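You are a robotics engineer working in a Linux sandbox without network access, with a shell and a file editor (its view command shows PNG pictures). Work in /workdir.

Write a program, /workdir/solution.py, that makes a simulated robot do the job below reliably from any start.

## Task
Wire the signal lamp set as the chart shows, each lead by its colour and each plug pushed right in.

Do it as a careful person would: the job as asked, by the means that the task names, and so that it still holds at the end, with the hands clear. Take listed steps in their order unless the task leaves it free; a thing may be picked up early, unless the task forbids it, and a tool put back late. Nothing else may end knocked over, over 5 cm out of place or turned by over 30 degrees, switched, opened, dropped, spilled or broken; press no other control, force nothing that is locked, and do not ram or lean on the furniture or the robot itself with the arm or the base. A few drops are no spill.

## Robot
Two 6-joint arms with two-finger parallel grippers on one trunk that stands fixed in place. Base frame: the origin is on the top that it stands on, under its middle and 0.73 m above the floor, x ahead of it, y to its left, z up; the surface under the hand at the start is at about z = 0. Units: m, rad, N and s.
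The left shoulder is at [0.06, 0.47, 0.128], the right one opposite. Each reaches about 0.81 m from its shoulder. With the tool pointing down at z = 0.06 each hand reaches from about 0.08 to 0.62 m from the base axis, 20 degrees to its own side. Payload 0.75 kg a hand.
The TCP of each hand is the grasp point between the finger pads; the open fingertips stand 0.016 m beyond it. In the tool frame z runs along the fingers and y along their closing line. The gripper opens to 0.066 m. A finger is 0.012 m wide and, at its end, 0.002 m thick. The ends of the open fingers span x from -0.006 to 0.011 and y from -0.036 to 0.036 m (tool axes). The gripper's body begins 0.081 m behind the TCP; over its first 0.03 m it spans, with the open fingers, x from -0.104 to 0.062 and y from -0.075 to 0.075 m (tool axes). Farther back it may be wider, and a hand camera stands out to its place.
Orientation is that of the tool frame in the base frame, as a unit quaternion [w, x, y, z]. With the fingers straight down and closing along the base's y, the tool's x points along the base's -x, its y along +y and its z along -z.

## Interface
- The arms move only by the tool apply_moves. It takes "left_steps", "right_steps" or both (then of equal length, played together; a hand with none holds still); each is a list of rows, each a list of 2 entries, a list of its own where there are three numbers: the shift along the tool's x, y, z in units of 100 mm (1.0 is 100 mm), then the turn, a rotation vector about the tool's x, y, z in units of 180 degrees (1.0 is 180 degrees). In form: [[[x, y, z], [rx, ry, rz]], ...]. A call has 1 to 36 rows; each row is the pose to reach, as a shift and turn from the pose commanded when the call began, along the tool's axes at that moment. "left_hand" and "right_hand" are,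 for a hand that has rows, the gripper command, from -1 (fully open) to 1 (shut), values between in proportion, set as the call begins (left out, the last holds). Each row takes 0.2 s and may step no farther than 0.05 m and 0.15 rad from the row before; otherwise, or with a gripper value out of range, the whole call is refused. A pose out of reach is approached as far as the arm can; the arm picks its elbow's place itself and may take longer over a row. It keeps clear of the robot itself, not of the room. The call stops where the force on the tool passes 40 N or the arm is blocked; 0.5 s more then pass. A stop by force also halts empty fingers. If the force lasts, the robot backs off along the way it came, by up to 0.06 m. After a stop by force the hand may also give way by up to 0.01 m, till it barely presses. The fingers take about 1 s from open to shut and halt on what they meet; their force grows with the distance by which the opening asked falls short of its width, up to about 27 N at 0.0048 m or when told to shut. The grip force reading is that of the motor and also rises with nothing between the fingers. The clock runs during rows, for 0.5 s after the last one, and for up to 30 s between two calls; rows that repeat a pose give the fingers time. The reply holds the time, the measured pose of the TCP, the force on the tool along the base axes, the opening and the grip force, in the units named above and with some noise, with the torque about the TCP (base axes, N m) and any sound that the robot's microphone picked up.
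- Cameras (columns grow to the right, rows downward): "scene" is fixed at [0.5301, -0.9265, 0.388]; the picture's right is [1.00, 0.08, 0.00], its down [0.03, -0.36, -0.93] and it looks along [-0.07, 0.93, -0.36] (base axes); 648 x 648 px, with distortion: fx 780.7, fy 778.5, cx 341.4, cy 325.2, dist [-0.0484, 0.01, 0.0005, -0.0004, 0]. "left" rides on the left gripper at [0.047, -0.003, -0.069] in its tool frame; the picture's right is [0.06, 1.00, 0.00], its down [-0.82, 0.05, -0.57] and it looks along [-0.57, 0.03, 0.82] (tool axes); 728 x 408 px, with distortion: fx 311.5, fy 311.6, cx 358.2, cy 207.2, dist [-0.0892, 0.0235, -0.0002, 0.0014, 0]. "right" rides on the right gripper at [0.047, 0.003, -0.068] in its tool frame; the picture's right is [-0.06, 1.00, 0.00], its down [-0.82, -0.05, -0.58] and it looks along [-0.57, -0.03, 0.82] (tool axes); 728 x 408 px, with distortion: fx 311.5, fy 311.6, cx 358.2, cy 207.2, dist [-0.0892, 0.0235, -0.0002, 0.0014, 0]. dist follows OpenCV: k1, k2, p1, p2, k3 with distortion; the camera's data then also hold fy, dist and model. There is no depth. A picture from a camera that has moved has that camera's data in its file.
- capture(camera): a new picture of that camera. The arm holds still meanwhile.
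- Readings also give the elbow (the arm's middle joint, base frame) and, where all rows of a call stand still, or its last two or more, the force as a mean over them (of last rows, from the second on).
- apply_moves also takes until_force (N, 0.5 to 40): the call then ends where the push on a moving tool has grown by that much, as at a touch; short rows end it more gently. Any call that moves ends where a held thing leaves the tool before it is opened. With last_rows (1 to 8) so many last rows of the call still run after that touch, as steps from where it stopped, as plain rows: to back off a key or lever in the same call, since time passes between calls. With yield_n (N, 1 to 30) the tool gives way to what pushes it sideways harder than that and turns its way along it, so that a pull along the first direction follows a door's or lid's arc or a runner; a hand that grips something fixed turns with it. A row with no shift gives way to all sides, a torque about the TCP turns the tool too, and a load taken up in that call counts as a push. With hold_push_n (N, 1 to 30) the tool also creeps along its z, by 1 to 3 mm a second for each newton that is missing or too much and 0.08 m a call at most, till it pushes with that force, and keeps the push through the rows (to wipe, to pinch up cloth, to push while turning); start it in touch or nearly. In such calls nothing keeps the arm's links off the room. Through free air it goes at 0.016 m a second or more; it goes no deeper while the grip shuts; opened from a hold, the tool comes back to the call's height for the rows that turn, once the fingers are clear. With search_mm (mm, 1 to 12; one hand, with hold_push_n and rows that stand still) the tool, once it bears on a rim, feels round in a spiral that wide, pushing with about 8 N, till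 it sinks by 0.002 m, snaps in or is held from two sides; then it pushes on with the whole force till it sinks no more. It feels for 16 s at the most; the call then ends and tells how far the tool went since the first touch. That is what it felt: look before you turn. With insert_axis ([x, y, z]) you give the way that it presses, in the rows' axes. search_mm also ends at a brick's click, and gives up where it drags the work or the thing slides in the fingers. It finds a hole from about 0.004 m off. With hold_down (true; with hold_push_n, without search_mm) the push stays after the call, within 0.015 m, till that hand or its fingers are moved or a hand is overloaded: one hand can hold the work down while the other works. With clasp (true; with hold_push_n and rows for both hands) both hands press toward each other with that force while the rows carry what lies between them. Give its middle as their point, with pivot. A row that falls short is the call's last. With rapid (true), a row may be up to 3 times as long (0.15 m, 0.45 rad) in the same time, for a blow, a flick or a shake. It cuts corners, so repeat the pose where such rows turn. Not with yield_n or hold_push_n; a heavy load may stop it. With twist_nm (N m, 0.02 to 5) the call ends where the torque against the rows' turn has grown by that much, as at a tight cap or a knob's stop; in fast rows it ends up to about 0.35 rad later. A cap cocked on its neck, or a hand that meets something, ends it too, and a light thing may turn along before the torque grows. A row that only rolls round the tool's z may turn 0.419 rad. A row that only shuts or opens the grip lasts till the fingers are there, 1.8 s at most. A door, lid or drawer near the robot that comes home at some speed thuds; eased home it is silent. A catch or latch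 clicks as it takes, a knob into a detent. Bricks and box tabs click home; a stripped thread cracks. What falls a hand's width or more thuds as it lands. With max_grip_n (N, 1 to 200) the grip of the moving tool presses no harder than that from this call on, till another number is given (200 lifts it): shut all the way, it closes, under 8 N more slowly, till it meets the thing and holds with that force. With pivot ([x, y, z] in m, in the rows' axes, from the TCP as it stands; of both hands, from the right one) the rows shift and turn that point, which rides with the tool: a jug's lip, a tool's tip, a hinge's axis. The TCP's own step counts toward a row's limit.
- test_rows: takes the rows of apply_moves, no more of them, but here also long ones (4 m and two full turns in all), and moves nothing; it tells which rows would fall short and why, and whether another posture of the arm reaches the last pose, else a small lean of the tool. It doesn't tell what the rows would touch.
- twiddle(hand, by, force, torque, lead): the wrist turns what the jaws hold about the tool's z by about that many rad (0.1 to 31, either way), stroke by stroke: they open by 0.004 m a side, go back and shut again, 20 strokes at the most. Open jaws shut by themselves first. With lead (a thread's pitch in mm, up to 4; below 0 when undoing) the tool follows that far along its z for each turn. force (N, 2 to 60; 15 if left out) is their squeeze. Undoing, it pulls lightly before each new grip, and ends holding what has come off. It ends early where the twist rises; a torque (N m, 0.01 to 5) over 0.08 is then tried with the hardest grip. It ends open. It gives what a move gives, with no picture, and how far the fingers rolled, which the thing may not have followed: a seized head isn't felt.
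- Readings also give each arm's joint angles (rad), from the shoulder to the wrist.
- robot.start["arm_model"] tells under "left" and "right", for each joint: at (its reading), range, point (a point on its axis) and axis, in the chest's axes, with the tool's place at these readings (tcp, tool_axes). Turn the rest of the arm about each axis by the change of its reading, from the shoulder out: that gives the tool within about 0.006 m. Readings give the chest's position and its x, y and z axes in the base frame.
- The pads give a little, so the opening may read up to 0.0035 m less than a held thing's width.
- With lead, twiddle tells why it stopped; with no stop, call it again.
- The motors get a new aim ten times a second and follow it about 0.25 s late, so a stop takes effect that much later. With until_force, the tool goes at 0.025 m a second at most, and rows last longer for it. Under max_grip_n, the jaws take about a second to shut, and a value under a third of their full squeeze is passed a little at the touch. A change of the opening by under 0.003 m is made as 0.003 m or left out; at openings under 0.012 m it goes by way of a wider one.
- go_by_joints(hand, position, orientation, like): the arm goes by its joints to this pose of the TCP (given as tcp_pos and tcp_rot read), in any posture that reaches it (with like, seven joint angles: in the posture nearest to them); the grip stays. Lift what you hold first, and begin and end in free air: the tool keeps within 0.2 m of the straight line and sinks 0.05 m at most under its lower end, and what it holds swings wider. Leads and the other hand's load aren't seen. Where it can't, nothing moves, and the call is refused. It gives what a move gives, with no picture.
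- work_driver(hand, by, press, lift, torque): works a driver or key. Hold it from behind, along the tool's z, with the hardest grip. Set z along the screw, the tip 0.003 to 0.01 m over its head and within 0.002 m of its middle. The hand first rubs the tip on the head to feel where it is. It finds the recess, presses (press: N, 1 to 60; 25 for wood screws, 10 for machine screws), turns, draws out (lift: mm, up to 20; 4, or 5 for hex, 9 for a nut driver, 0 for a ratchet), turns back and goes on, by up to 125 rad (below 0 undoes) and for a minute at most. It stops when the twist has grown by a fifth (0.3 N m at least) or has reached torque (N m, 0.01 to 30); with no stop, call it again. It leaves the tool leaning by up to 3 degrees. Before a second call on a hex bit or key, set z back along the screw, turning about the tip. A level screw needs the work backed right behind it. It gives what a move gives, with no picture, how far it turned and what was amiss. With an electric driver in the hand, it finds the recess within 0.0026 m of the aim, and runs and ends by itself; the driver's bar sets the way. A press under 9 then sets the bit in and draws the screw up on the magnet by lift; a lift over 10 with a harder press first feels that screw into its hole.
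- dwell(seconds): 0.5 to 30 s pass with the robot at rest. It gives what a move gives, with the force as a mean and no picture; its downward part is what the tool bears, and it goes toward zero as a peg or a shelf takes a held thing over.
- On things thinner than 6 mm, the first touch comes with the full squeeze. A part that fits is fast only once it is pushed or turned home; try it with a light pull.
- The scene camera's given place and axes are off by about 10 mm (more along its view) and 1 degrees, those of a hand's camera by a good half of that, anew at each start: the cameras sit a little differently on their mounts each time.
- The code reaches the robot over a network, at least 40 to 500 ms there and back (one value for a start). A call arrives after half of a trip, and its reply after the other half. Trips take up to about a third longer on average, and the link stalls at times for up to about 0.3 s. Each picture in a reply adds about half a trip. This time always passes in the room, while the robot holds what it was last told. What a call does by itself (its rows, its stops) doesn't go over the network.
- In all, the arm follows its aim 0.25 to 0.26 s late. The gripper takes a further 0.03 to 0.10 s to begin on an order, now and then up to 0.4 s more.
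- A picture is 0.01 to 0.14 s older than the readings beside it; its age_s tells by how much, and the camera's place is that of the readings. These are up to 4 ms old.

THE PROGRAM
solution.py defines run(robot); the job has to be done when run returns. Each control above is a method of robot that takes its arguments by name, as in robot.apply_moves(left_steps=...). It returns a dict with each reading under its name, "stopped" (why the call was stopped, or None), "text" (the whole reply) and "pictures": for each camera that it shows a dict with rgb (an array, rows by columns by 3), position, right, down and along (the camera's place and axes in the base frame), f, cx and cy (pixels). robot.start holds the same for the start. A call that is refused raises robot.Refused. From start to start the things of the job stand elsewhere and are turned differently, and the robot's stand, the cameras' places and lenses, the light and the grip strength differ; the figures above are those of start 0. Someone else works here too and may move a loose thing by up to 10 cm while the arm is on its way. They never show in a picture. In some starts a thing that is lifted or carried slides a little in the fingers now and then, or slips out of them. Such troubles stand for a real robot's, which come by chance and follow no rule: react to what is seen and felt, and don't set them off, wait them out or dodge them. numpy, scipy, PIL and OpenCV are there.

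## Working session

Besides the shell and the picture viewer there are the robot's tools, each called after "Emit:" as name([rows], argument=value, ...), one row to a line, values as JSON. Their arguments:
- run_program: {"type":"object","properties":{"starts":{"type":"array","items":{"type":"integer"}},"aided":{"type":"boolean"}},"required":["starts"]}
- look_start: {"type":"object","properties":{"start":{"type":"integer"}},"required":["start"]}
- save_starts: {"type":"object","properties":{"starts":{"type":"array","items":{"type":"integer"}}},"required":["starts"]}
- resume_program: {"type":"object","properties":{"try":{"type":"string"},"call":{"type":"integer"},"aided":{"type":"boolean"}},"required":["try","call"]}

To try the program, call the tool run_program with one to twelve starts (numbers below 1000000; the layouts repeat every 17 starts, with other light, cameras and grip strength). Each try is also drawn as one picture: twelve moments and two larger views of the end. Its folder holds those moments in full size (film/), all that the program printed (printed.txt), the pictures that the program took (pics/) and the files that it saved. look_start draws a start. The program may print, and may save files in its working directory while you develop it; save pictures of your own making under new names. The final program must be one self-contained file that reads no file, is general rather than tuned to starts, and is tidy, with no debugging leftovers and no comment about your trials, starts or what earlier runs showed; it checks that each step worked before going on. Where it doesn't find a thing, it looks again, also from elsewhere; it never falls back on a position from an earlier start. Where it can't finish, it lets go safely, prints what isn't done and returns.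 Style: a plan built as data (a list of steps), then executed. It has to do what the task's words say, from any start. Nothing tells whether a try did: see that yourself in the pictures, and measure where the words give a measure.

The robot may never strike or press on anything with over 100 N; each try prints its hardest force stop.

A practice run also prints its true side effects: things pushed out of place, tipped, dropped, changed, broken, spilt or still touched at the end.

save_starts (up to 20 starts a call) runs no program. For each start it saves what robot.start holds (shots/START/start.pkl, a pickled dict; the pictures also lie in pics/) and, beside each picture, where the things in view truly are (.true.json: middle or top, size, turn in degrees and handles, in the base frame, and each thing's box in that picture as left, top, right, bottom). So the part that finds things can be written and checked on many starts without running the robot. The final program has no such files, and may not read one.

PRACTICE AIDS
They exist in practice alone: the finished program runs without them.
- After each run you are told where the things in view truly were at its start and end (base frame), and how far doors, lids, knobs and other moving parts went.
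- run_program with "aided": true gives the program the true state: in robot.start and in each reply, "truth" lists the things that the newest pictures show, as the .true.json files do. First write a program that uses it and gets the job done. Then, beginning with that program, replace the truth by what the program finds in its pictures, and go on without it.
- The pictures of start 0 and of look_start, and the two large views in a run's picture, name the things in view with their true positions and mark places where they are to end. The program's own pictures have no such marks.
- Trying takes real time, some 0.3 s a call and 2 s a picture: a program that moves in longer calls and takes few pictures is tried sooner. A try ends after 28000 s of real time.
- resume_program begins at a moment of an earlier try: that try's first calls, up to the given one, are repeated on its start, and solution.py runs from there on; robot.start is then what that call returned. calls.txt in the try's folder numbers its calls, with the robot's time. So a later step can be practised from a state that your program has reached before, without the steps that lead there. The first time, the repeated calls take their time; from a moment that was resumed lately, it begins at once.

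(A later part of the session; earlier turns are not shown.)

```bash
cd /workdir && sed -n 1,420p src/f_job.py
```

```text
# ------------------------------------------------------------------ the job

COLOURS = ("red", "black", "yellow", "blue")
FRONT, REAR = 0.023, 0.040      # where a plug is held to pass it on, and to plug it in
UPRIGHT = 30                    # the fingers' angle to a plug that is ready to go in
ASIDE = 0.032                   # the opening round a plug
CORD = 0.36
SOCKET_NAMES = ("LAMP IN", "LAMP OUT", "BATTERY -", "BATTERY +", "BUZZER IN", "BUZZER OUT", "KEY IN", "KEY OUT")


def cheapest(options):
    """Of (cost, choice) pairs, the choice with the least finite cost, else None."""
    cost, choice = min(options, key=lambda option: option[0], default=(np.inf, None))
    return choice if np.isfinite(cost) else None


def thriftiest(options, more):
    """The least (cost, choice) once more(choice) is added, which is worked out only where it matters."""
    best = (np.inf, None)
    for cost, choice in sorted(options, key=lambda option: option[0]):
        if cost < best[0]:
            best = min(best, (cost + more(choice), choice), key=lambda option: option[0])
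    return best


def across(heading):
    """The closing line of a hand that leans toward a heading with its camera below."""
    return aim(heading, 0)[:, 1]


def swaying(push, sway, line):
    """Forces that push down while they sway fore and aft, and half as much along the closing line."""
    return [-push * min(k / 3, 1) * UP + sway * (np.sin(k * np.pi / 4) * np.cross(line, UP) + np.sin(k * np.pi / 8) * line / 2)
            for k in range(1, 17)]


class Job:
    def __init__(self, robot):
        self.robot = robot
        self.hands = [Hand(robot, "left"), Hand(robot, "right")]
        self.bench = Bench(self.hands)
        self.wiring = None                                  # each socket's colour
        self.lying = {colour: [] for colour in COLOURS}     # loose plugs, as last seen
        self.home = set()                                   # sockets whose plug has snapped in
        self.mistaken = []                                  # places where a plug seemed to lie, but didn't
        self.scene_frame = None                             # the scene camera's true pose

    def other(self, hand):
        return self.hands[1 - self.hands.index(hand)]

    def holder(self):
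        return next((hand for hand in self.hands if hand.held), None)

    def scene(self):
        return View(self.robot.capture(camera="scene")["pictures"]["scene"], self.scene_frame)

    def park(self, hand):
        rest = pose([0.42, 0.42 * hand.sign, 0.22], aim(0, 10))
        if np.linalg.norm(hand.tool[:3, 3] - rest[:3, 3]) > 0.04:
            hand.travel(rest)

    # --- looking round

    def viewpoint(self, hand, point, distance):
        """A pose from which the hand's camera sees a point beside its fingertips, or None."""
        options = []
        toward = heading_of(point - hand.linkage.shoulder)
        sight = hand.mount[:3, 3] + distance * unit([-0.25, 0, 1])
        for heading, tilt in grid([0, toward], np.arange(-10, 41, 5)):
            tool = put(sight, point, aim(heading, tilt))
            options.append((abs(tilt) + 0.1 * abs(heading) + self.bench.strain(hand, tool, OPEN), tool))
        return cheapest(options)

    def overlook(self, hand):
        """Finds the set anew from above with one hand's camera."""
        for x, y, tilt in ((0.39, 0.16, 8), (0.44, 0.14, 18), (0.36, 0.2, -2), (0.42, 0.05, 22), (0.48, 0.2, 0)):
            hand.travel(hand.linkage.drawn_in(pose([x, y * hand.sign, 0.24], aim(-10 * hand.sign, tilt))))
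            if self.bench.observe(hand, hand.look(learn_mount=hand.width > 0.06), widely=True):
                return
        raise Trouble(f"the {hand.side} hand's camera does not find the set")

    def find_set(self):
        for hand in self.hands:
            self.park(hand)
        for hand in self.hands:
            self.overlook(hand)
            for y, z, heading, tilt in ((0.2, 0.15, 85, 10), (0.13, 0.13, 50, 28)):
                place = carry(self.bench.set, [0.06, y * hand.sign, z])
                hand.travel(hand.linkage.drawn_in(pose(place, aim(-heading * hand.sign, tilt))))
                self.bench.observe(hand, hand.look(learn_mount=True))
            self.park(hand)

    def align(self, view):
        """Puts the scene camera's pose right by its view of the set."""
        frames = slid(self.bench.set, span(0.08, 0.01), span(0.125, 0.0125), span(0.07, 0.07))
        sighting = find_face(view, SET_FACE, frames)
        if sighting:
            self.scene_frame = view.frame = self.bench.set @ inverse(sighting.frame) @ view.frame
        return view

    def chart_views(self):
        yield self.align(self.scene())
        for x, y, heading in ((0.07, 0.14, 150), (0.06, 0.25, 135), (0.04, 0.06, 160)):
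            for hand in self.hands:
                place = [self.bench.set[0, 3] + x, y * hand.sign, 0.22]
                hand.move(hand.linkage.drawn_in(pose(place, aim(-heading * hand.sign, 55))))
                yield hand.look()
                self.park(hand)

    def read_chart(self):
        behind = self.bench.set @ pose([-0.16, 0, 0])
        frames = slid(behind, span(0.12, 0.015), span(0.27, 0.015), span(0.35, 0.07))
        for view in self.chart_views():
            sighting = find_face(view, CHART_FACE, frames, tries=6)
            dots = read_dots(view, sighting.frame) if sighting else []
            if all(dots.count(colour) == 2 for colour in COLOURS):
                self.wiring, self.bench.chart = dots, sighting.frame
                return
        raise Trouble("the chart could not be read")

    def loose_plugs(self, view, colour):
        """The plugs of a colour that a view shows lying on the board or on the set, the clearest first."""
        for index in self.bench.filled:
            hide_plug(view, self.bench.seated(index))
        found = []
        for top in (BOARD_Z, SET_Z):
            for plug in find_plugs(view, colour, top + BODY_RADIUS):
                place = carry(inverse(self.bench.set), plug.middle)
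                on_set, off_board = outside(place, [[0, 0]], SET_HALF) < 0, outside(place, [BOARD_MIDDLE], BOARD_HALF)
                mistakes = sum(np.linalg.norm(plug.middle - other) < 0.02 for other in self.mistaken)
                plug.score -= 0.08 * on_set + 0.1 * (off_board > 0) + 0.1 * mistakes
                if on_set == (top == SET_Z) and off_board < 0.12:
                    found.append(plug)
        loose = 2 - list(self.bench.filled.values()).count(colour)
        return sorted(found, key=lambda plug: -plug.score)[:loose]

    def seek(self, colour):
        """Looks over the board, where the lead was last seen first, till a loose plug shows."""
        view, before = self.scene(), self.lying[colour]
        self.lying = {each: self.loose_plugs(view, each) for each in COLOURS}
        places = [plug.middle for plug in self.lying[colour] + before]
        places += [carry(self.bench.set, [x, y * side, BOARD_Z]) for x, y in
                   ((0.13, 0.3), (0.14, 0.1), (0.0, 0.3), (0.02, 0.1), (0.23, 0.3), (-0.1, 0.3)) for side in (1, -1)]
        best = []
        for number, place in enumerate(places):
            hand = self.hands[int(place[1] < 0)]
            tool = self.viewpoint(hand, place, 0.27)
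            if tool is not None:
                self.park(self.other(hand))
                hand.travel(tool, width=OPEN)
                view = hand.look()
                self.bench.observe(hand, view)
                best = max(self.loose_plugs(view, colour), best, key=lambda plugs: plugs[0].score if plugs else 0)
            if best and best[0].score > 0.72 - 0.3 * number / len(places):
                self.lying[colour] = [plug for plug in best if plug.score > best[0].score - 0.2]
                return
        raise Trouble(f"no loose {colour} plug is to be seen")

    # --- choosing poses

    def plugging(self, hand, socket, held):
        """The cost and closing line with which a hand best pushes a held plug into a socket."""
        options = []
        for heading in np.arange(20, 96, 7.5):
            line = self.bench.set[:3, :3] @ across(-heading * hand.sign)
            home, over = (holding(self.bench.seated(socket, gap), line, held) for gap in (-PIN, 0.02))
            cost = self.bench.strain(hand, home, 0.02, socket) + self.bench.strain(hand, over, 0.012, socket)
            hidden = socket + hand.sign in self.bench.filled or socket + 2 * hand.sign in self.bench.filled
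            options.append((cost + 0.1 * abs(heading - 57) + 0.6 * hidden * max(heading - 50, 0), line))
        return min(options, key=lambda option: option[0])

    def plugging_angle(self, hand, socket):
        """The angle at which a hand should hold a plug for a socket; None if it can't get there."""
        costs = [(self.plugging(hand, socket, gripped(REAR - 0.003, angle))[0] + 0.6 * abs(angle - UPRIGHT), angle)
                 for angle in (26, 30, 34)]
        own_side = self.bench.socket(socket)[1] * hand.sign > 0
        return cheapest(option for option in costs if own_side or option[0] < 8)

    def picking(self, hand, plug, from_tip, wish):
        """The cost and pose with which a hand best takes a lying plug, near a wished angle."""
        options = []
        for angle, lean, skew in grid(np.arange(55, 116, 5), span(24, 8), span(16, 8)):
            axis = turn(np.radians(skew) * UP) @ unit(plug.axis * [1, 1, 0])
            line = turn(np.radians(lean) * axis) @ np.cross(axis, UP)
            taken = Plug(plug.at(from_tip) + (from_tip - BODY_MIDDLE) * axis, axis)
            options.append((0.4 * abs(angle - wish) + 0.04 * lean ** 2 + 0.06 * skew ** 2,
                            holding(taken, line, gripped(from_tip, angle))))
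        return thriftiest(options, lambda tool: self.bench.strain(hand, tool, ASIDE))

    def tether(self, colour, point):
        """A cost for taking a plug to a point while the lead's other end is plugged in."""
        spans = [np.linalg.norm(self.bench.seated(index).at(PLUG_END) - point)
                 for index, filled in self.bench.filled.items() if filled == colour]
        return 0.01 * max(1000 * (max(spans, default=0) - 0.68 * CORD), 0) ** 2

    # --- the steps for one plug

    def check_grip(self, hand, colour):
        """Looks at the plug in the fingers and at the set. Tells whether the set was seen."""
        view = hand.look()
        view.frame = hand.mount
        hand.held = find_held(view, colour, hand.held)
        view.frame = hand.tool @ hand.mount
        return self.bench.observe(hand, view)

    def pick(self, colour, socket):
        if self.holder():
            return
        self.seek(colour)
        options = []
        for hand in self.hands:
            from_tip, wish, extra = (REAR, 55, 0) if self.plugging_angle(hand, socket) else (FRONT, 80, 25)
            for plug in self.lying[colour]:
                nearness = 300 * np.linalg.norm(plug.middle - self.bench.socket(socket))
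                options.append((self.picking(hand, plug, from_tip, wish)[0] + extra + nearness,
                                (hand, plug, from_tip, wish)))
        choice = cheapest(options)
        if choice is None:
            raise Trouble(f"no hand can take the {colour} plug where it lies")
        hand, plug, from_tip, wish = choice
        self.park(self.other(hand))
        tool = self.picking(hand, plug, from_tip, wish)[1]
        hand.travel(hand.raised(tool, plug.middle[2] + 0.06), width=ASIDE)
        near = [(np.linalg.norm(seen.middle - plug.middle), seen) for seen in self.loose_plugs(hand.look(), colour)
                if angle_between(seen.axis, plug.axis) < 25]
        seen = cheapest(option for option in near if option[0] < 0.025)
        if seen is None:
            self.mistaken.append(plug.middle)
            raise Trouble(f"the {colour} plug is not where it was seen")
        self.lying[colour].remove(plug)
        tool, plug = pose(seen.at(from_tip) - plug.at(from_tip)) @ tool, seen
        hand.move(pose(0.02 * UP) @ tool, step=0.012)
        hand.settle(PAD, carry(tool, PAD) + 0.012 * UP, 0.0015, tries=2)
        lowest = carry(tool, gripper_hull(ASIDE)[:4])[:, 2].min()
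        hand.move(pose((plug.middle[2] - BODY_RADIUS - lowest - 0.004) * UP) @ tool, step=0.005, touching=True)
        hand.press([0 * UP] * 2)
        hand.grip(0)
        if not 0.009 < hand.width < 0.0135:
            hand.grip(ASIDE)
            raise Trouble(f"the fingers missed the {colour} plug")
        hand.held = gripped(from_tip, plug.moved(inverse(hand.tool)).angle)
        hand.move(hand.raised(hand.tool, plug.middle[2] + 0.07))
        self.check_grip(hand, colour)

    def free_spot(self, hand, colour, poses):
        """The best place and heading on the board for a hand to work at; poses gives what it needs."""
        options = []
        here = carry(hand.tool, PAD)
        for x, y in grid(np.arange(0.11, 0.24, 0.03), np.arange(0.08, 0.41, 0.04) * hand.sign):
            spot = carry(self.bench.set, [x, y, BOARD_Z])
            crowd = min((np.linalg.norm(plug.middle - spot) for plugs in self.lying.values() for plug in plugs), default=1)
            cost = 30 * np.linalg.norm(spot - here) + 1000 * max(0.055 - crowd, 0) + self.tether(colour, spot + 0.1 * UP)
            options += [(cost + 0.05 * abs(heading - 60), (spot, -heading * hand.sign)) for heading in range(-75, 106, 15)]
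        choice = thriftiest(options, lambda choice: sum(self.bench.strain(hand, tool, 0.02) for tool in poses(*choice)))[1]
        if choice is None:
            raise Trouble("there is no free place on the board")
        return poses(*choice)

    def swing(self, hand, colour, angle):
        """Stands the plug on its pin and swings the hand up round it, holding it lightly."""
        def poses(spot, heading):
            axis = aim(heading, np.clip(64 - hand.held.angle, -6, 4))[:, 2]
            return [holding(Plug(spot - BODY_MIDDLE * axis, axis), across(heading), held)
                    for held in (hand.held, gripped(hand.held.from_tip(PAD), angle))]

        tool = self.free_spot(hand, colour, poses)[0]
        hand.travel(pose(0.025 * UP) @ tool, height=0.12)
        hand.move(pose(0.002 * UP) @ tool, step=0.008)
        hand.bear_down(4, [hand.command] * 8, width=0, max_grip_n=12)
        standing, whole = hand.held.moved(hand.tool), np.radians(hand.held.angle - angle - 3)
        for _ in range(3):
            first = hand.command
            hand.bear_down(5, [nudge([0, 0, 0, *first[:3, 1] * whole * k / 18], carry(first, PAD)) @ first
                               for k in range(1, 7)])
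        hand.grip(0)
        hand.held = gripped(hand.held.from_tip(PAD) - 0.002, standing.moved(inverse(hand.tool)).angle)
        hand.move(hand.raised(hand.tool, 0.09))
        self.check_grip(hand, colour)

    def lay_down(self, hand, colour):
        def poses(spot, heading):
            lying = Plug(spot + (BODY_RADIUS + 0.004) * UP, aim(heading, 90)[:, 2])
            return [holding(lying, -across(heading), gripped(BODY_MIDDLE, np.clip(hand.held.angle, 55, 110)))]

        tool = self.free_spot(hand, colour, poses)[0]
        lowest = min(carry(tool, hand.held.at(place))[2] for place in (0, PLUG_END))
        tool[2, 3] += max(BOARD_Z + 0.006 - lowest, 0)
        hand.travel(pose(0.025 * UP) @ tool)
        hand.move(tool, step=0.006, touching=True)
        self.lying[colour].append(hand.held.moved(hand.tool))
        hand.let_go(ASIDE)
        hand.move(hand.raised(hand.tool, 0.1))

    def meeting(self, giver, taker, colour, socket, wanted):
        """The giver's pose for a handover ahead of the set, the taker coming from the plug's other side."""
        options = []
        ahead = carry(self.bench.set, SOCKETS[socket] + [0.11, 0, 0.07])
        for x, y, z, heading, tilt, lean in grid(np.arange(0.42, 0.61, 0.02), span(0.12, 0.03), [0.12, 0.15, 0.18],
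                                                 [75, 90, 105], [35, 45, 55], [0, 15, 30]):
            place = np.array([x, y, z])
            cost = (np.abs(place - ahead) @ [150, 40, 50] + 0.1 * abs(tilt - 40) + 0.1 * lean
                    + self.tether(colour, place + 0.02 * UP))
            options.append((cost, put(PAD, place, turn([0, -np.radians(lean), 0]) @ aim(-heading * taker.sign, tilt))))

        def giving(taking):
            return holding(wanted.moved(taking), -taking[:3, 1], giver.held)

        taking = thriftiest(options, lambda tool: self.bench.strain(taker, tool, 0.045)
                            + self.bench.strain(giver, giving(tool), 0.04))[1]
        if taking is None:
            raise Trouble("the hands cannot meet")
        return giving(taking)

    def hand_over(self, giver, taker, colour, socket, angle):
        wanted = gripped(REAR, angle)
        self.park(taker)
        giver.travel(self.meeting(giver, taker, colour, socket, wanted))
        self.check_grip(giver, colour)

        def taking(back):
            return holding(giver.held.moved(giver.tool), -giver.tool[:3, 1], wanted) @ pose([0, 0, -back])

        taker.move(taker.linkage.drawn_in(taking(0.12)), taking(0.04), width=0.045)
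        self.bench.observe(taker, taker.look())
        taker.move(taking(0.008), step=0.012)
        taker.settle(PAD, carry(taking(0), PAD), 0.001)
        taker.grip(0)
        if not 0.009 < taker.width < 0.0135:
            taker.grip(0.045)
            taker.move(taking(0.1))
            raise Trouble("the other hand missed the plug")
        passed = giver.held.moved(inverse(taker.tool) @ giver.tool)
        taker.held = gripped(passed.from_tip(PAD), passed.angle)
        giver.let_go(0.04)
        giver.move(giver.tool @ pose([0, 0, -0.1]))
        self.park(giver)
        self.check_grip(taker, colour)

    def make_upright(self, colour, socket):
        """Gets the plug into the hand that is to plug it in, held by its rear and nearly along the fingers."""
        for _ in range(4):
            hand = self.holder()
            angle, from_tip = self.plugging_angle(hand, socket), hand.held.from_tip(PAD)
            if angle is None and from_tip < FRONT + 0.005 and hand.held.angle > 52:
                taker = self.other(hand)
                self.hand_over(hand, taker, colour, socket, self.plugging_angle(taker, socket) or UPRIGHT)
            elif angle is None or not 0.027 < from_tip < 0.048 or not 8 < hand.held.angle < 78:
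                break
            elif hand.held.angle > angle + 10:
                self.swing(hand, colour, angle)
            elif np.isfinite(self.plugging(hand, socket, hand.held)[0]):
                return
        self.lay_down(self.holder(), colour)
        raise Trouble("the plug sat badly in the fingers")

    def enter(self, hand, colour, socket, line):
        """Lowers the pin into the socket's mouth, and tells whether it went in.

        The hand comes in on a slant, so that no joint has to turn back against its friction.
        """
        bench = self.bench
        inward = unit((hand.linkage.shoulder - bench.socket(socket)) * [1, 1, 0])
        slant = UP + 0.35 * inward + 0.35 * hand.sign * np.cross(inward, UP)
        for away in (0.018, 0.009):
            hand.move(pose(away * slant) @ holding(bench.seated(socket, 0.002), line, hand.held), step=0.01)
            if not self.check_grip(hand, colour):
                raise Trouble("the sockets are not to be seen")
        tip, mouth = hand.held.at(0), bench.socket(socket)
        for away in (0.004, 0.0):
            hand.shift(tip, mouth + 0.002 * UP + away * slant)
        hand.trace(tip, mouth + np.linspace(0.001, -0.006, 6)[:, None] * UP, touching=True)
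        hand.press(swaying(6, 1.5, line))
        self.check_grip(hand, colour)
        return carry(hand.tool, hand.held.at(PIN))[2] < SET_Z + PIN - 0.002

    def plug_in(self, colour, socket):
        """Comes in low from the front, which leaves the slack of the cord ahead of the sockets."""
        hand, bench = self.holder(), self.bench
        line = self.plugging(hand, socket, hand.held)[1]
        self.park(self.other(hand))
        hand.travel(hand.leaned(pose(0.08 * bench.set[:3, 0]) @ holding(bench.seated(socket, 0.02), line, hand.held)),
                    height=0.13)
        if not any(self.enter(hand, colour, socket, line) for _ in range(4)):
            raise Trouble("the pin did not find the socket")
        snapped = False
        for push in (10, 14, 18, 22, 26, 30, 32):
            if not snapped:
                hand.press(swaying(push, 4, line))
                snapped = "snap" in hand.text
        hand.press([0 * UP] * 2)
        bench.loosen(0.002)
        bench.filled[socket] = colour
        if snapped:
            self.home.add(socket)
        hand.let_go(0.024)
        hand.move(hand.tool @ pose([0, 0, -0.06]))
        self.park(hand)

    def recover(self):
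        """After trouble: lifts the hands, opens the empty ones and finds the set anew."""
        for hand in self.hands:
            hand.move(hand.raised(hand.tool, 0.12))
            if not hand.held:
                hand.grip(OPEN)
                self.park(hand)
        if self.wiring:
            self.overlook(self.holder() or self.hands[0])

    def finish(self, colour):
        """Lays down what is still held and takes the hands away."""
        if self.holder():
            self.lay_down(self.holder(), colour)
        for hand in self.hands:
            self.park(hand)


# ----------------------------------------------------------------- the plan
```

```bash
cd /workdir && sed -n 420,470p src/f_job.py; cat src/e_bench.py; cat src/x_log.py src/x_main.py build.py
```

```text
Step = namedtuple("Step", "aim actions arguments tries")

SURVEY = [Step("find the set", ["find_set"], (), 2),
          Step("read the chart", ["read_chart"], (), 2)]


def wiring_plan(wiring):
    """Lead by lead and from the middle of the row outward; a long lead comes last, outer end first."""
    plan = []
    leads = [sorted((socket for socket, each in enumerate(wiring) if each == colour), key=lambda s: abs(s - 3.5))
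             for colour in COLOURS]
    for long in (False, True):
        for inner, outer in leads:
            if (abs(inner - outer) > 4) == long:
                plan += [Step(f"put the {wiring[socket]} plug into {SOCKET_NAMES[socket]}",
                              ["pick", "make_upright", "plug_in"], (wiring[socket], socket), 4)
                         for socket in ((outer, inner) if long else (inner, outer))]
    return plan


def execute(job, step):
    """Carries out a step, beginning it anew after trouble. Tells whether it was done."""
    for attempt in range(step.tries):
        try:
            if attempt:
                job.recover()
            for action in step.actions:
                getattr(job, action)(*step.arguments)
            return True
        except (Trouble, job.robot.Refused) as trouble:
            print(f"Trying to {step.aim}: {trouble}")
    return False


def run(robot):
    job = Job(robot)
    if all(execute(job, step) for step in SURVEY):
        for step in wiring_plan(job.wiring):
            if not execute(job, step):
                print(f"NOT DONE: {step.aim}")
                job.finish(step.arguments[0])


# ------------------------------------------------------- what is known so far

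def gripper_hull(width):
    """Points on the gripper's outside (tool axes), the fingertips first."""
    half = width / 2
    corners = np.array([[-0.0016, half + 0.001, 0.016], [0.0084, half + 0.001, 0.016],
                        [-0.006, half + 0.007, 0.004], [0.011, half + 0.007, 0.004],
                        [-0.011, half + 0.014, -0.01], [0.014, half + 0.014, -0.01],
                        [-0.018, half + 0.024, -0.03], [0.018, half + 0.024, -0.03],
                        [-0.022, half + 0.036, -0.055], [0.022, half + 0.036, -0.055],
                        *grid([-0.035, 0.0, 0.035], [0.0, 0.025, 0.05, 0.075], [-0.081, -0.11]),
                        *grid([0.04, 0.062], [0.0, 0.02], [-0.066, -0.095]),
                        *grid([-0.07, -0.104], [0.0, 0.022], [-0.094, -0.12]),
                        *grid([-0.035, 0.035], [0.035], [-0.15, -0.2, -0.23])])
    return np.stack([corners, corners * [1, -1, 1]], axis=1).reshape(-1, 3)


# Lamp, battery, buzzer and key, and the set's base: middle (x, y), half size (x, y) and top.
BLOCKS = np.array([[-0.035, -0.147, 0.025, 0.025, 0.089], [-0.035, -0.049, 0.025, 0.04, 0.078],
                   [-0.035, 0.049, 0.027, 0.027, 0.07], [-0.035, 0.147, 0.035, 0.045, 0.078],
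                   [0.0, 0.0, *SET_HALF, SET_Z]])


class Bench:
    """Where the set and the chart stand and how the arms' readings are off, kept up by each look."""

    def __init__(self, hands):
        self.hands = hands
        self.state = np.zeros(15)       # the set's x, y and turn; each arm's joint offsets
        self.doubt = np.diag(np.r_[0.3, 0.3, 0.5, np.tile(np.radians([0.6, 0.6, 0.8, 2, 2, 2]), 2)] ** 2)
        self.set = self.chart = None
        self.filled = {}                # socket: colour

    def socket(self, index):
        return carry(self.set, SOCKETS[index])

    def seated(self, index, gap=-PIN):
        """A plug upright over a socket, its tip a gap above it."""
        return Plug(self.socket(index) + (BODY_MIDDLE + gap) * UP, -UP)

    def loosen(self, by):
        """Allows for the set having slid by about so much."""
        self.doubt[:3, :3] += np.diag(np.array([by, by, 5 * by]) ** 2)

    def learn(self, hand, view, sighting):
        """A Kalman update from the set as one hand's camera saw it."""
        own = 3 + 6 * self.hands.index(hand) + np.arange(6)
        seen = hand.mount @ inverse(view.frame) @ sighting.frame
        pivot = carry(inverse(sighting.frame), sighting.pivot)

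        def error(state):
            off = inverse(nudge([*state[:2], 0, 0, 0, state[2]])) @ hand.shifted(hand.read, state[own]) @ seen
            return np.r_[carry(off, pivot) - pivot, turn_of(off)]

        if self.set is None:
            self.state[:3] = *sighting.frame[:2, 3], np.radians(heading_of(sighting.frame[:3, 0]))
        now = error(self.state)
        slopes = np.column_stack([error(self.state + step) - now for step in np.eye(15) * 1e-5]) / 1e-5
        self.doubt[own, own] += np.radians([0.04, 0.06, 0.08, 0.1, 0.15, 0.1]) ** 2
        away = np.linalg.norm(sighting.pivot - view.frame[:3, 3])
        noise = np.diag(np.repeat([0.003 * away, 0.008 + 0.3 / sighting.hits], 3) ** 2)
        if now @ np.linalg.solve(slopes @ self.doubt @ slopes.T + noise, now) > 40:
            self.loosen(np.linalg.norm(now[:2]) + abs(now[5]) / 5)
        gain = self.doubt @ slopes.T @ np.linalg.inv(slopes @ self.doubt @ slopes.T + noise)
        self.state -= gain @ now
        self.doubt -= gain @ slopes @ self.doubt
        self.set = nudge([*self.state[:2], 0, 0, 0, self.state[2]])
        for arm, offsets in zip(self.hands, self.state[3:].reshape(2, 6)):
            arm.offsets = offsets.copy()
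        view.frame = hand.tool @ hand.mount

    def observe(self, hand, view, widely=False):
        """Looks for the set in a hand's view and learns from it. Tells whether it was there."""
        for index in self.filled:
            hide_plug(view, self.seated(index))
        if hand.held:
            hide_plug(view, hand.held.moved(hand.tool))
        if widely:
            frames = slid(pose([0.43, 0, 0]), span(0.16, 0.01), span(0.25, 0.0125), span(0.49, 0.07))
            sighting = find_face(view, SET_FACE, frames, tries=6)
            if sighting and sighting.hits < max(100, 3 * sighting.misses):
                sighting = None
        else:
            sighting = best_sighting([fit_face(view, SET_FACE, self.set, 0.004)])
            if not sighting or sighting.hits < 4 * sighting.misses:
                frames = slid(self.set, span(0.005, 0.005), span(0.005, 0.005), [0])
                around = slid(self.set, span(0.024, 0.006), span(0.024, 0.006), span(0.07, 0.035))
                sighting = best_sighting([fit_face(view, SET_FACE, frame, 0.006) for frame in frames]
                                         + [sighting, find_face(view, SET_FACE, around)])
        if sighting:
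            self.learn(hand, view, sighting)
        return sighting is not None

    def clearance(self, hand, tool, width, socket=None):
        """The least gap from a hand in this pose to the set, its plugs, the board and the chart."""
        hull = carry(tool, gripper_hull(width))
        points = carry(inverse(self.set), hull)
        plugs = [[*SOCKETS[index, :2], 0.006, 0.006, SET_Z + 0.045] for index in self.filled if index != socket]
        blocks = np.array([*BLOCKS, *plugs])
        beyond = np.dstack([np.abs(points[:, None, :2] - blocks[:, :2]) - blocks[:, 2:4],
                            points[:, None, 2] - blocks[:, 4]])
        gaps = [np.min(np.linalg.norm(np.maximum(beyond, 0), axis=2) + np.minimum(beyond.max(axis=2), 0)),
                points[12:, 2].min() - BOARD_Z]
        if self.chart is not None:
            elbow, wrist, _ = hand.linkage.links(hand.linkage.joints(tool))
            arm = np.vstack([np.linspace(hand.linkage.shoulder, elbow, 10), np.linspace(elbow, wrist, 10)])
            for part, thickness in ((hull, 0.01), (arm, 0.035)):
                on_sheet = carry(inverse(self.chart @ SHEET), part) + [SHEET_HALF[0], 0, 0]
                beyond = np.maximum(np.abs(on_sheet) - [*SHEET_HALF, 0], 0)
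                gaps.append(np.linalg.norm(beyond, axis=1).min() - thickness)
        return min(gaps)

    def strain(self, hand, tool, width, socket=None):
        """A cost for a pose that is near the arm's limits or near things; infinite if it can't be."""
        slack = hand.slack(tool)
        gap = self.clearance(hand, tool, width, socket) if slack > 0 else 0
        if gap <= 0:
            return np.inf
        return 0.15 * max(10 - slack, 0) ** 2 + 0.15 * max(16 - 1000 * gap, 0) ** 2


import pickle, inspect, time, traceback, copy
np.set_printoptions(precision=4,suppress=True,linewidth=200)
LOG=[];STATES={};NOTES=[];J=[None];COL=[None]
def say(*a): NOTES.append(' '.join(str(x) for x in a))
class Spy:
    def __init__(s,r,n=0): s.r=r;s.start=r.start;s.Refused=r.Refused;s.n=n;s.clock=0
    def capture(s,camera):
        r=s.r.capture(camera=camera);s.n+=1;d=dict(r['pictures'][camera]);d['rgb']=cv2.imencode('.jpg',d['rgb'],[cv2.IMWRITE_JPEG_QUALITY,97,cv2.IMWRITE_JPEG_SAMPLING_FACTOR,cv2.IMWRITE_JPEG_SAMPLING_FACTOR_444])[1]
        e=dict(cam=camera,pic=d,truth=r.get('truth'),tag=tag(),n=s.n)
        if J[0]:
            e.update(set=J[0].bench.set,filled=dict(J[0].bench.filled))
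            for h in J[0].hands:
                if h.side==camera:e.update(read=h.read,tool=h.tool,width=h.width,mount=h.mount,given=h.given,held=h.held and (h.held.middle,h.held.axis))
        LOG.append(e);say(s.n,'PIC',len(LOG)-1,camera,e['tag']);return r
    def apply_moves(s,**k):
        r=s.r.apply_moves(**k);s.n+=1;h='left' if 'left_steps' in k else 'right';s.clock=r['clock']
        ex=[l[:150] for l in r['text'].split('\n') if not l.startswith(('left_','right_','chest','clock','left joints','right joints','stops so far'))]
        say(s.n,h[0],tag(),len(k[h+'_steps']),r[h+'_tcp_pos'],'F',r[h+'_ft_force'],'w',r[h+'_grip_width'],round(r[h+'_gripper_force']),*ex);return r
def tag():
    f=inspect.currentframe().f_back.f_back;o=[]
    while f and f.f_code.co_name not in('main','run'):o.append(f.f_code.co_name);f=f.f_back
    return '/'.join(n for n in o[::-1] if n not in('play','follow','capture','look','w','move','execute','attempt','<genexpr>','trace'))
def spy(cls,name,after):
    f=getattr(cls,name) if cls else globals()[name]
    def w(*a,**k):
        r=f(*a,**k);after(r,*a,**k);return r
    setattr(cls,name,w) if cls else globals().__setitem__(name,w)
TS=[None]
def truth_of(col,p):
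    for e in LOG:
        for x in e['truth'] or []:
            if x['name']=='signal lamp set':TS[0]=pose([*x['centre'][:2],0],turn([0,0,np.radians(x['yaw']-90)]))
    T=[x for x in LOG[-1]['truth'] or [] if x['name']==col+' plug']
    if not T or TS[0] is None:return 'tilt %.0f'%angle_between(p.axis,-UP)
    p=p.moved(TS[0]@inverse(J[0].bench.set))
    x=min(T,key=lambda x:np.linalg.norm(x['centre']-p.at(.0285)))
    return 'err %s tilt %.0f/%s z%s'%(((p.at(.0285)-x['centre'])*1e3).round(1),angle_between(p.axis,-UP),x['tilt'],x['centre'][2])
_tr=Hand.trace
def trace(h,pt,pl,**k):
    q=h.linkage.joints(h.read);l=h.lead[:3]/FRICTION[:3];want=(pl[-1]-carry(h.tool,pt))@np.linalg.inv(h.linkage.levers(q,pt)[:3]);_tr(h,pt,pl,**k)
    say('   off',((carry(h.tool,pt)-pl[-1])*1e3).round(1),'lead',l.round(1),'want',np.degrees(want).round(2),'got',np.degrees(h.linkage.joints(h.read)-q).round(2))
Hand.trace=trace
def hs(p): return '%.1f@%.0f d%.1f s%.2f'%(p.from_tip(PAD)*1e3,p.angle,(p.middle-PAD)@np.cross([0,1,0],p.axis)*1e3,p.score)
spy(None,'find_held',lambda r,v,c,e:say('   held',hs(e),'->',hs(r)))
spy(Job,'check_grip',lambda r,j,h,c,*a,**k:h.held and say('   grip',r,truth_of(c,h.held.moved(h.tool)),'tip',(carry(inverse(j.bench.set)@h.tool,h.held.at(0))*1e3).round(1)))
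spy(Job,'loose_plugs',lambda r,j,v,c,*a,**k:[say('   ',c,(1e3*carry(inverse(j.bench.set),p.middle)).round().astype(int),'h%.0f s%.2f'%(heading_of(p.axis),p.score)) for p in r if c==COL[0]])
_learn=Bench.learn
def learn(b,h,v,s):
    d=0 if b.set is None else ((s.pivot-carry(b.set@inverse(s.frame),s.pivot))*1e3).round(1)
    _learn(b,h,v,s);say('   face %d/%d'%(s.hits,s.misses),d,'set',b.state[:2],round(np.degrees(b.state[2]),1),np.degrees(h.offsets).round(1))
Bench.learn=learn
def keep(job):
    STATES[job.robot.n]=copy.deepcopy(dict(job={k:v for k,v in vars(job).items() if k not in('robot','hands','bench')},bench={k:v for k,v in vars(job.bench).items() if k!='hands'},hands=[{k:v for k,v in vars(h).items() if k not in('robot','linkage','model','text')} for h in job.hands]))
def plain(x):
    if isinstance(x,Plug):return 'Plug(%s,%s,%r)'%(x.middle.tolist(),x.axis.tolist(),float(x.score))
    if isinstance(x,np.ndarray):return 'np.array(%s)'%x.tolist()
    if isinstance(x,np.generic):return repr(x.item())
    if isinstance(x,dict):return '{'+','.join(plain(k)+':'+plain(v) for k,v in x.items())+'}'
    if isinstance(x,(list,tuple)):return '['+','.join(map(plain,x))+']'
    return repr(x)
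def step(name):
    f=getattr(Job,name)
    def w(j,*a):
        COL[0]=a and a[0];keep(j);say('==',j.robot.n,name,*a)
        try: return f(j,*a)
        except Trouble as t: say('!!',t);print(j.robot.n,end=' ');raise
    setattr(Job,name,w)
for n in('find_set','read_chart','pick','make_upright','plug_in'):step(n)
_init=Job.__init__
def init(j,r):
    _init(j,r);J[0]=j
    if RESTORE:
        vars(j).update(RESTORE['job']);vars(j.bench).update(RESTORE['bench'])
        for h,d in zip(j.hands,RESTORE['hands']):vars(h).update(d)
Job.__init__=init
RESTORE=None;AT=0;main=run
def run(robot):
    try: main(Spy(robot,AT))
    except Exception: print(traceback.format_exc()[-600:])
    finally:
        pickle.dump(LOG,open('log.pkl','wb'));open('notes.txt','w').write('\n'.join(NOTES)+'\n');pickle.dump({k:plain(v) for k,v in STATES.items()},open('states.pkl','wb'))
        print('home',J[0].home,'filled',len(J[0].bench.filled),'pics',len(LOG))
_ex=execute
def execute(job,step):
    if RESTORE and (step.arguments[1] in job.bench.filled if step.arguments else job.wiring or (step.actions==['find_set'] and job.bench.set is not None)):return True
    return _ex(job,step)
# usage: build.py [final] | [RUN CALL] ; dev build adds logging (notes.txt, log.pkl, states.pkl), RUN CALL restores the state for resume
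import sys,glob,pickle,os
s=''.join(open(f).read() for f in sorted(glob.glob('src/[a-w]_*.py')))
if sys.argv[1:]!=['final']:
    s+=open('src/x_log.py').read()
    if os.path.exists('src/x_main.py'): s+=open('src/x_main.py').read()
    if sys.argv[1:]:
        d=sorted(glob.glob(f'runs/{sys.argv[1].replace(":","_start")}*'))[0];n=int(sys.argv[2])
        s+='RESTORE=%s\nAT=%d\n'%(pickle.load(open(d+'/states.pkl','rb'))[n],n)
compile(s,'s','exec');open('solution.py','w').write(s)
```

```bash
cd /workdir && cat src/a_base.py; cat dev.py notes.py pics.py; ls runs runs/*018* | head -60
```

```text
from collections import namedtuple

import cv2
import numpy as np
from scipy import ndimage
from scipy.spatial.transform import Rotation

UP = np.array([0.0, 0.0, 1.0])
PAD = np.array([0.0, 0.0, 0.0125])          # where the fingertips hold a thing (tool axes)


class Trouble(Exception):
    """A step did not work out."""


# ---------------------------------------------------------------- geometry

def unit(v):
    v = np.asarray(v, float)
    return v / np.maximum(np.linalg.norm(v, axis=-1, keepdims=True), 1e-12)


def turn(rotvec):
    return cv2.Rodrigues(np.array(rotvec, float))[0]


def turn_of(matrix):
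    return Rotation.from_matrix(matrix[:3, :3]).as_rotvec()


def pose(place=(0, 0, 0), axes=None):
    frame = np.eye(4)
    frame[:3, 3] = place
    if axes is not None:
        frame[:3, :3] = axes
    return frame


def inverse(frame):
    return pose(-frame[:3, :3].T @ frame[:3, 3], frame[:3, :3].T)


def carry(frame, points):
    return np.asarray(points, float) @ frame[:3, :3].T + frame[:3, 3]


def nudge(change, about=(0, 0, 0)):
    """The motion that turns by change[3:] about a point and shifts by change[:3]."""
    axes = turn(change[3:])
    return pose(np.add(about, change[:3]) - axes @ about, axes)


def aim(heading, tilt, roll=0.0):
    """Tool axes: fingers tilted from straight down toward a heading, camera below (degrees)."""
    heading, tilt, roll = np.radians([heading, tilt, roll])
    return turn([0, 0, heading]) @ turn([0, np.pi - tilt, 0]) @ turn([0, 0, roll])


def put(point, place, axes):
    """The tool pose with these axes that has a point of the tool at a place."""
    return pose(np.asarray(place) - axes @ point, axes)


def heading_of(v):
    return np.degrees(np.arctan2(v[1], v[0]))


def angle_between(a, b):
    return np.degrees(np.arccos(np.clip(unit(a) @ unit(b), -1, 1)))


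def wrap(degrees):
    return (degrees + 180) % 360 - 180


# -------------------------------------------------------------- kinematics

class Linkage:
    """An arm's joints: swing, upper arm's rise, elbow, forearm roll, wrist bend, tool roll."""

    LOW = np.radians([-170, 5, 16, -170, 16, -170])
    HIGH = np.radians([170, 170, 160, 170, 120, 170])

    def __init__(self, model, chest):
        points = np.array(model["point"])
        self.shoulder = points[1] + chest
        self.upper = np.linalg.norm(points[3] - points[1])
        self.fore = np.linalg.norm(points[5] - points[3])
        self.hand = np.linalg.norm(np.array(model["tcp"]) - points[5])

    def links(self, q):
        """Elbow, wrist and tool pose at these joint angles."""
        axes = turn([0, 0, q[0]]) @ turn([0, -q[1], 0])
        elbow = self.shoulder + self.upper * axes[:, 0]
        axes = axes @ turn([0, q[2], 0])
        wrist = elbow + self.fore * axes[:, 0]
        axes = axes @ turn([q[3], 0, 0]) @ turn([0, q[4], 0]) @ turn([q[5], 0, 0])
        tool = pose(wrist + self.hand * axes[:, 0], axes @ turn([0, np.pi / 2, 0]))
        return elbow, wrist, tool

    def tool(self, q):
        return self.links(q)[2]

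    def joints(self, tool):
        """Joint angles for a tool pose; the elbow comes out straight where it is too far."""
        reach = tool[:3, 3] - self.hand * tool[:3, 2] - self.shoulder
        span = np.linalg.norm(reach)
        cosine = (span ** 2 - self.upper ** 2 - self.fore ** 2) / (2 * self.upper * self.fore)
        elbow = np.arccos(np.clip(cosine, -1, 1))
        rise = np.arcsin(reach[2] / span) + np.arctan2(
            self.fore * np.sin(elbow), self.upper + self.fore * np.cos(elbow))
        swing = np.arctan2(reach[1], reach[0])
        forearm = turn([0, 0, swing]) @ turn([0, elbow - rise, 0])
        w = forearm.T @ tool[:3, :3] @ turn([0, -np.pi / 2, 0])
        return np.array([swing, rise, elbow, np.arctan2(w[1, 0], -w[2, 0]),
                         np.arccos(np.clip(w[0, 0], -1, 1)), np.arctan2(w[0, 1], w[0, 2])])

    def slack(self, tool):
        """Degrees left to the nearest joint limit; negative where the pose is out of reach."""
        q = self.joints(tool)
        return np.degrees(min(np.min(q - self.LOW), np.min(self.HIGH - q)))

    def levers(self, q, point=PAD):
        """How a point of the tool moves with each joint, a row for each."""
        place = carry(self.tool(q), point)
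        return np.array([carry(self.tool(q + step), point) - place for step in np.eye(6) * 1e-5]) / 1e-5

    def drawn_in(self, tool):
        """The pose, shifted level toward the shoulder as far as it lies beyond an easy reach."""
        reach = tool[:3, 3] - self.hand * tool[:3, 2] - self.shoulder
        level = np.sqrt((0.985 * (self.upper + self.fore)) ** 2 - reach[2] ** 2)
        return pose(reach * [1, 1, 0] * min(level / np.hypot(*reach[:2]) - 1, 0)) @ tool

    def between(self, first, last, share):
        """A pose on the way by the joints, no lower than the straight way would be."""
        q = (1 - share) * self.joints(first) + share * self.joints(last)
        tool = self.tool(q)
        sag = (1 - share) * first[2, 3] + share * last[2, 3] - tool[2, 3]
        q[1] += max(sag, 0) / np.hypot(*(tool[:3, 3] - self.shoulder)[:2])
        return self.tool(q)


# ---------------------------------------------------------------- pictures

def camera_pose(picture):
    axes = np.column_stack([picture["right"], picture["down"], picture["along"]])
    return pose(picture["position"], Rotation.from_matrix(axes).as_matrix())


class View:
    """A picture with its lens, and the camera's pose in the frame that is worked in."""

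    def __init__(self, picture, frame=None):
        self.rgb = np.asarray(picture["rgb"], np.float32)
        self.focal = np.array([picture["f"], picture.get("fy", picture["f"])])
        self.centre = np.array([picture["cx"], picture["cy"]])
        self.dist = np.array(picture.get("dist", np.zeros(5)), float)
        self.frame = camera_pose(picture) if frame is None else frame
        self.clear = np.ones(self.rgb.shape[:2], np.float32)

    def project(self, points, frame=None):
        p = carry(inverse(self.frame if frame is None else frame), points)
        depth = np.maximum(p[..., 2], 1e-4)
        x, y = p[..., 0] / depth, p[..., 1] / depth
        r2 = np.minimum(x * x + y * y, 3.0)
        k1, k2, p1, p2, k3 = self.dist
        radial = 1 + r2 * (k1 + r2 * (k2 + r2 * k3))
        xc, yc = np.clip(x, -2, 2), np.clip(y, -2, 2)
        bent = np.stack([x * radial + 2 * p1 * xc * yc + p2 * (r2 + 2 * xc * xc),
                         y * radial + 2 * p2 * xc * yc + p1 * (r2 + 2 * yc * yc)], -1)
        return bent * self.focal + self.centre

    def at_height(self, pixels, height):
        """Where the rays through some pixels reach a height."""
        flat = (np.asarray(pixels, float).reshape(-1, 1, 2) - self.centre) / self.focal
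        xy = cv2.undistortPoints(flat, np.eye(3), self.dist).reshape(-1, 2)
        rays, eye = np.column_stack([xy, np.ones(len(xy))]) @ self.frame[:3, :3].T, self.frame[:3, 3]
        return eye + rays * (height - eye[2]) / rays[:, 2:]


def sample(image, pixels):
    """Values of an image at pixels (any shape, x and y last); zero outside it."""
    flat = np.clip(pixels, -9, 9999).reshape(-1, 2).astype(np.float32)
    padded = np.zeros((-(-len(flat) // 1024) * 1024, 2), np.float32)
    padded[:len(flat)] = flat
    values = cv2.remap(image, padded.reshape(-1, 1024, 2), None, cv2.INTER_LINEAR)
    return values.reshape(len(padded), -1)[:len(flat)].reshape(pixels.shape[:-1] + image.shape[2:])


def blur(image, sigma):
    return cv2.GaussianBlur(image, (0, 0), sigma)


def ramp(value, low, high):
    return np.clip((value - low) / (high - low), 0, 1).astype(np.float32)


def fit_outline(field, clear, outline, start, spread, reaches, contrast, now=None):
    """Moves a model till its outline lies on the edges where a field falls off.

    outline(parameters) gives pixels on the outline and their outward normals. Returns the
    parameters and, for each point, whether it is in view and whether it lies on an edge.
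    """
    start, spread = np.array(start, float), np.array(spread, float)
    now = start if now is None else now
    for reach in reaches:
        points, normals = outline(now)
        offsets = np.arange(-reach - 1.5, reach + 1.6, 0.5)
        probes = points[:, None] + offsets[:, None] * normals[:, None]
        values = field(probes)
        free = sample(clear, probes) > 0.99
        fall = (values[:, :-4] - values[:, 4:]) * (free[:, :-4] & free[:, 4:])
        offsets = offsets[2:-2]
        peaks = (fall[:, 1:-1] >= fall[:, :-2]) & (fall[:, 1:-1] >= fall[:, 2:])
        appeal = np.minimum(fall[:, 1:-1], 3 * contrast) * np.exp(-0.7 * (offsets[1:-1] / reach) ** 2)
        best = np.argmax(appeal * peaks, axis=1) + 1
        rows = np.arange(len(points))
        before, peak, after = fall[rows, best - 1], fall[rows, best], fall[rows, best + 1]
        fine = np.clip((after - before) / np.maximum(2 * peak - before - after, 1e-6), -1, 1) / 4
        edges = points + (offsets[best] + fine)[:, None] * normals
        trust = ramp(peak, 0.4 * contrast, contrast) * peaks[rows, best - 1]
        slopes = np.column_stack([
            np.sum((outline(now + step)[0] - points) * normals, 1) / 0.01
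            for step in np.diag(spread * 0.01)])
        gaps = np.sum((edges - points) * normals, 1)
        change = np.zeros(len(now))
        for _ in range(4):
            weight = trust / (1 + ((gaps - slopes @ change) / (0.3 * reach)) ** 2)
            change = np.linalg.solve(slopes.T @ (slopes * weight[:, None]) + np.eye(len(now)),
                                     slopes.T @ (weight * gaps) + (start - now) / spread)
        now = now + change * spread
    on_edge = (trust > 0.5) & (np.abs(gaps - slopes @ change) < 1.2)
    return now, free.all(axis=1), on_edge


def sideways(first, second):
    """Unit normals on the left of the picture's steps from first to second."""
    step = unit(second - first)
    return np.stack([step[..., 1], -step[..., 0]], -1)

import glob,pickle,sys,json
for f in sorted(glob.glob('/workdir/src/[a-w]_*.py')): exec(open(f).read())
np.set_printoptions(precision=4,suppress=True,linewidth=200)
def load(d):
    if isinstance(d,int): d=glob.glob(f'/workdir/runs/{d:03d}_*')[0]
    L=[]
    for f in sorted(glob.glob(d+'/log*.pkl')): L+=pickle.load(open(f,'rb'))
    for e in L: e['pic']['rgb']=cv2.imdecode(e['pic']['rgb'],1)
    return L
def sheet(ims,name='v/a.png',cols=2,scale=1):
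    ims=[np.ascontiguousarray(i).astype('u1') for i in ims]
    h=max(i.shape[0] for i in ims);w=max(i.shape[1] for i in ims)
    ims=[cv2.copyMakeBorder(i,0,h-i.shape[0],0,w-i.shape[1],0) for i in ims]
    while len(ims)%cols: ims.append(ims[0]*0)
    o=np.vstack([np.hstack(ims[i:i+cols]) for i in range(0,len(ims),cols)])
    if scale!=1:o=cv2.resize(o,None,fx=scale,fy=scale,interpolation=cv2.INTER_AREA if scale<1 else cv2.INTER_CUBIC)
    cv2.imwrite('/workdir/'+name,o[:,:,::-1])
def draw(im,v,plug,z=1,col=(0,255,0)):
    (p,n),seen,fits,_=plug.dbg
    for a,b,s,f in zip(p,n,seen,fits):cv2.line(im,tuple(((a+.5)*z-.5).clip(-99,9999).round().astype(int)),tuple(((a+.5)*z-.5+4*b).clip(-99,9999).round().astype(int)),col if f else (255,0,255) if s else (0,0,255))
def crop(v,plug,z=3,w=110,h=140):
    im=cv2.resize(v.rgb,None,fx=z,fy=z,interpolation=cv2.INTER_CUBIC).clip(0,255).astype('u1');draw(im,v,plug,z)
    c=v.project(plug.at(.027));return cv2.getRectSubPix(im,(int(w*z),int(h*z)),tuple(float(round(x*z)) for x in c))
def things(s):
    T={}
    for f in glob.glob(f'/workdir/shots/{s%17}/pics/*.true.json'):
        for t in json.load(open(f))['things']: T[t['name']]=t
    return T
def frame_of(t): return pose([*t['centre'][:2],0],turn([0,0,np.radians(t['yaw']-90)]))
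def shot(s): return pickle.load(open(f'/workdir/shots/{s}/start.pkl','rb'))
def dots(v,pts,im=None,col=(0,255,0)):
    im=v.rgb.clip(0,255).astype('u1') if im is None else im
    for p in v.project(pts):cv2.circle(im,tuple(p.clip(-9,999).round().astype(int)),0,col,-1)
    return im
# notes.py RUN [from to] : compact view of a run's notes
import sys,glob,re
d=sorted(glob.glob(f'runs/{sys.argv[1].replace(":","_start")}*'))[0];a,b=(map(int,sys.argv[2:4]) if sys.argv[3:] else (0,9999));n=0;o=''
for l in open(d+'/notes.txt'):
    l=l.rstrip();m=re.match(r'(== )?(\d+) ',l)
    if m:n=int(m[2])
    if not a<=n<=b:continue
    l=re.sub(r'\[\s+','[',l);l=re.sub(r'\s+\]',']',l);l=re.sub(r',? +',' ',l);l=re.sub(r'(\w+/)+(\w+/\w+)',r'\2',l)
    if re.match(r'\d+ [lr] ',l):
        if re.search(r'travel',l) and len(l.split())<=13:continue
        l=re.sub(r'-?0\.\d{3,4}\b',lambda m:'%.0f'%(1e3*float(m[0])),l)
    if l.startswith(' face'):l=l.split(' set ')[0]
    if l.startswith(' held'):l=' held'+l.split('->')[1]
    o+=(' |' if l[0]==' ' else '\n')+l[:170]
print(o)
from dev import *
d=sorted(glob.glob(f'runs/{sys.argv[1].replace(":","_start")}*'))[0];L=load(d);ims=[];I=[int(i) for i in sys.argv[2:] if i[0]!='x'];sc=[float(i[1:]) for i in sys.argv[2:] if i[0]=='x']
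for i in I:
    e=L[i];im=e['pic']['rgb'].copy()
    if e['cam']=='scene': im=cv2.resize(im,(408,408),interpolation=cv2.INTER_AREA)
    cv2.putText(im,'%d %s'%(i,e['tag']),(5,400),0,.7,(0,255,0),2);ims.append(im)
sheet(ims,cols=2 if len(I)<5 else 3,scale=sc[0] if sc else .6)
runs:
002_start0
003_start1
003_start16
003_start3
003_start7
004_start1
005_start1
006_start7
007_start1
008_start1
009_start1
010_start1
011_start1
012_start1
013_start1
014_start1
015_start1
016_start1
017_start1
018_start1
018_start12
018_start3

runs/018_start1:
calls.txt
film
film.png
log.pkl
notes.txt
pics
printed.txt
solution.py
states.pkl

runs/018_start12:
calls.txt
film
film.png
log.pkl
notes.txt
pics
printed.txt
solution.py
states.pkl

runs/018_start3:
calls.txt
film
film.png
log.pkl
notes.txt
pics
printed.txt
solution.py
states.pkl
```

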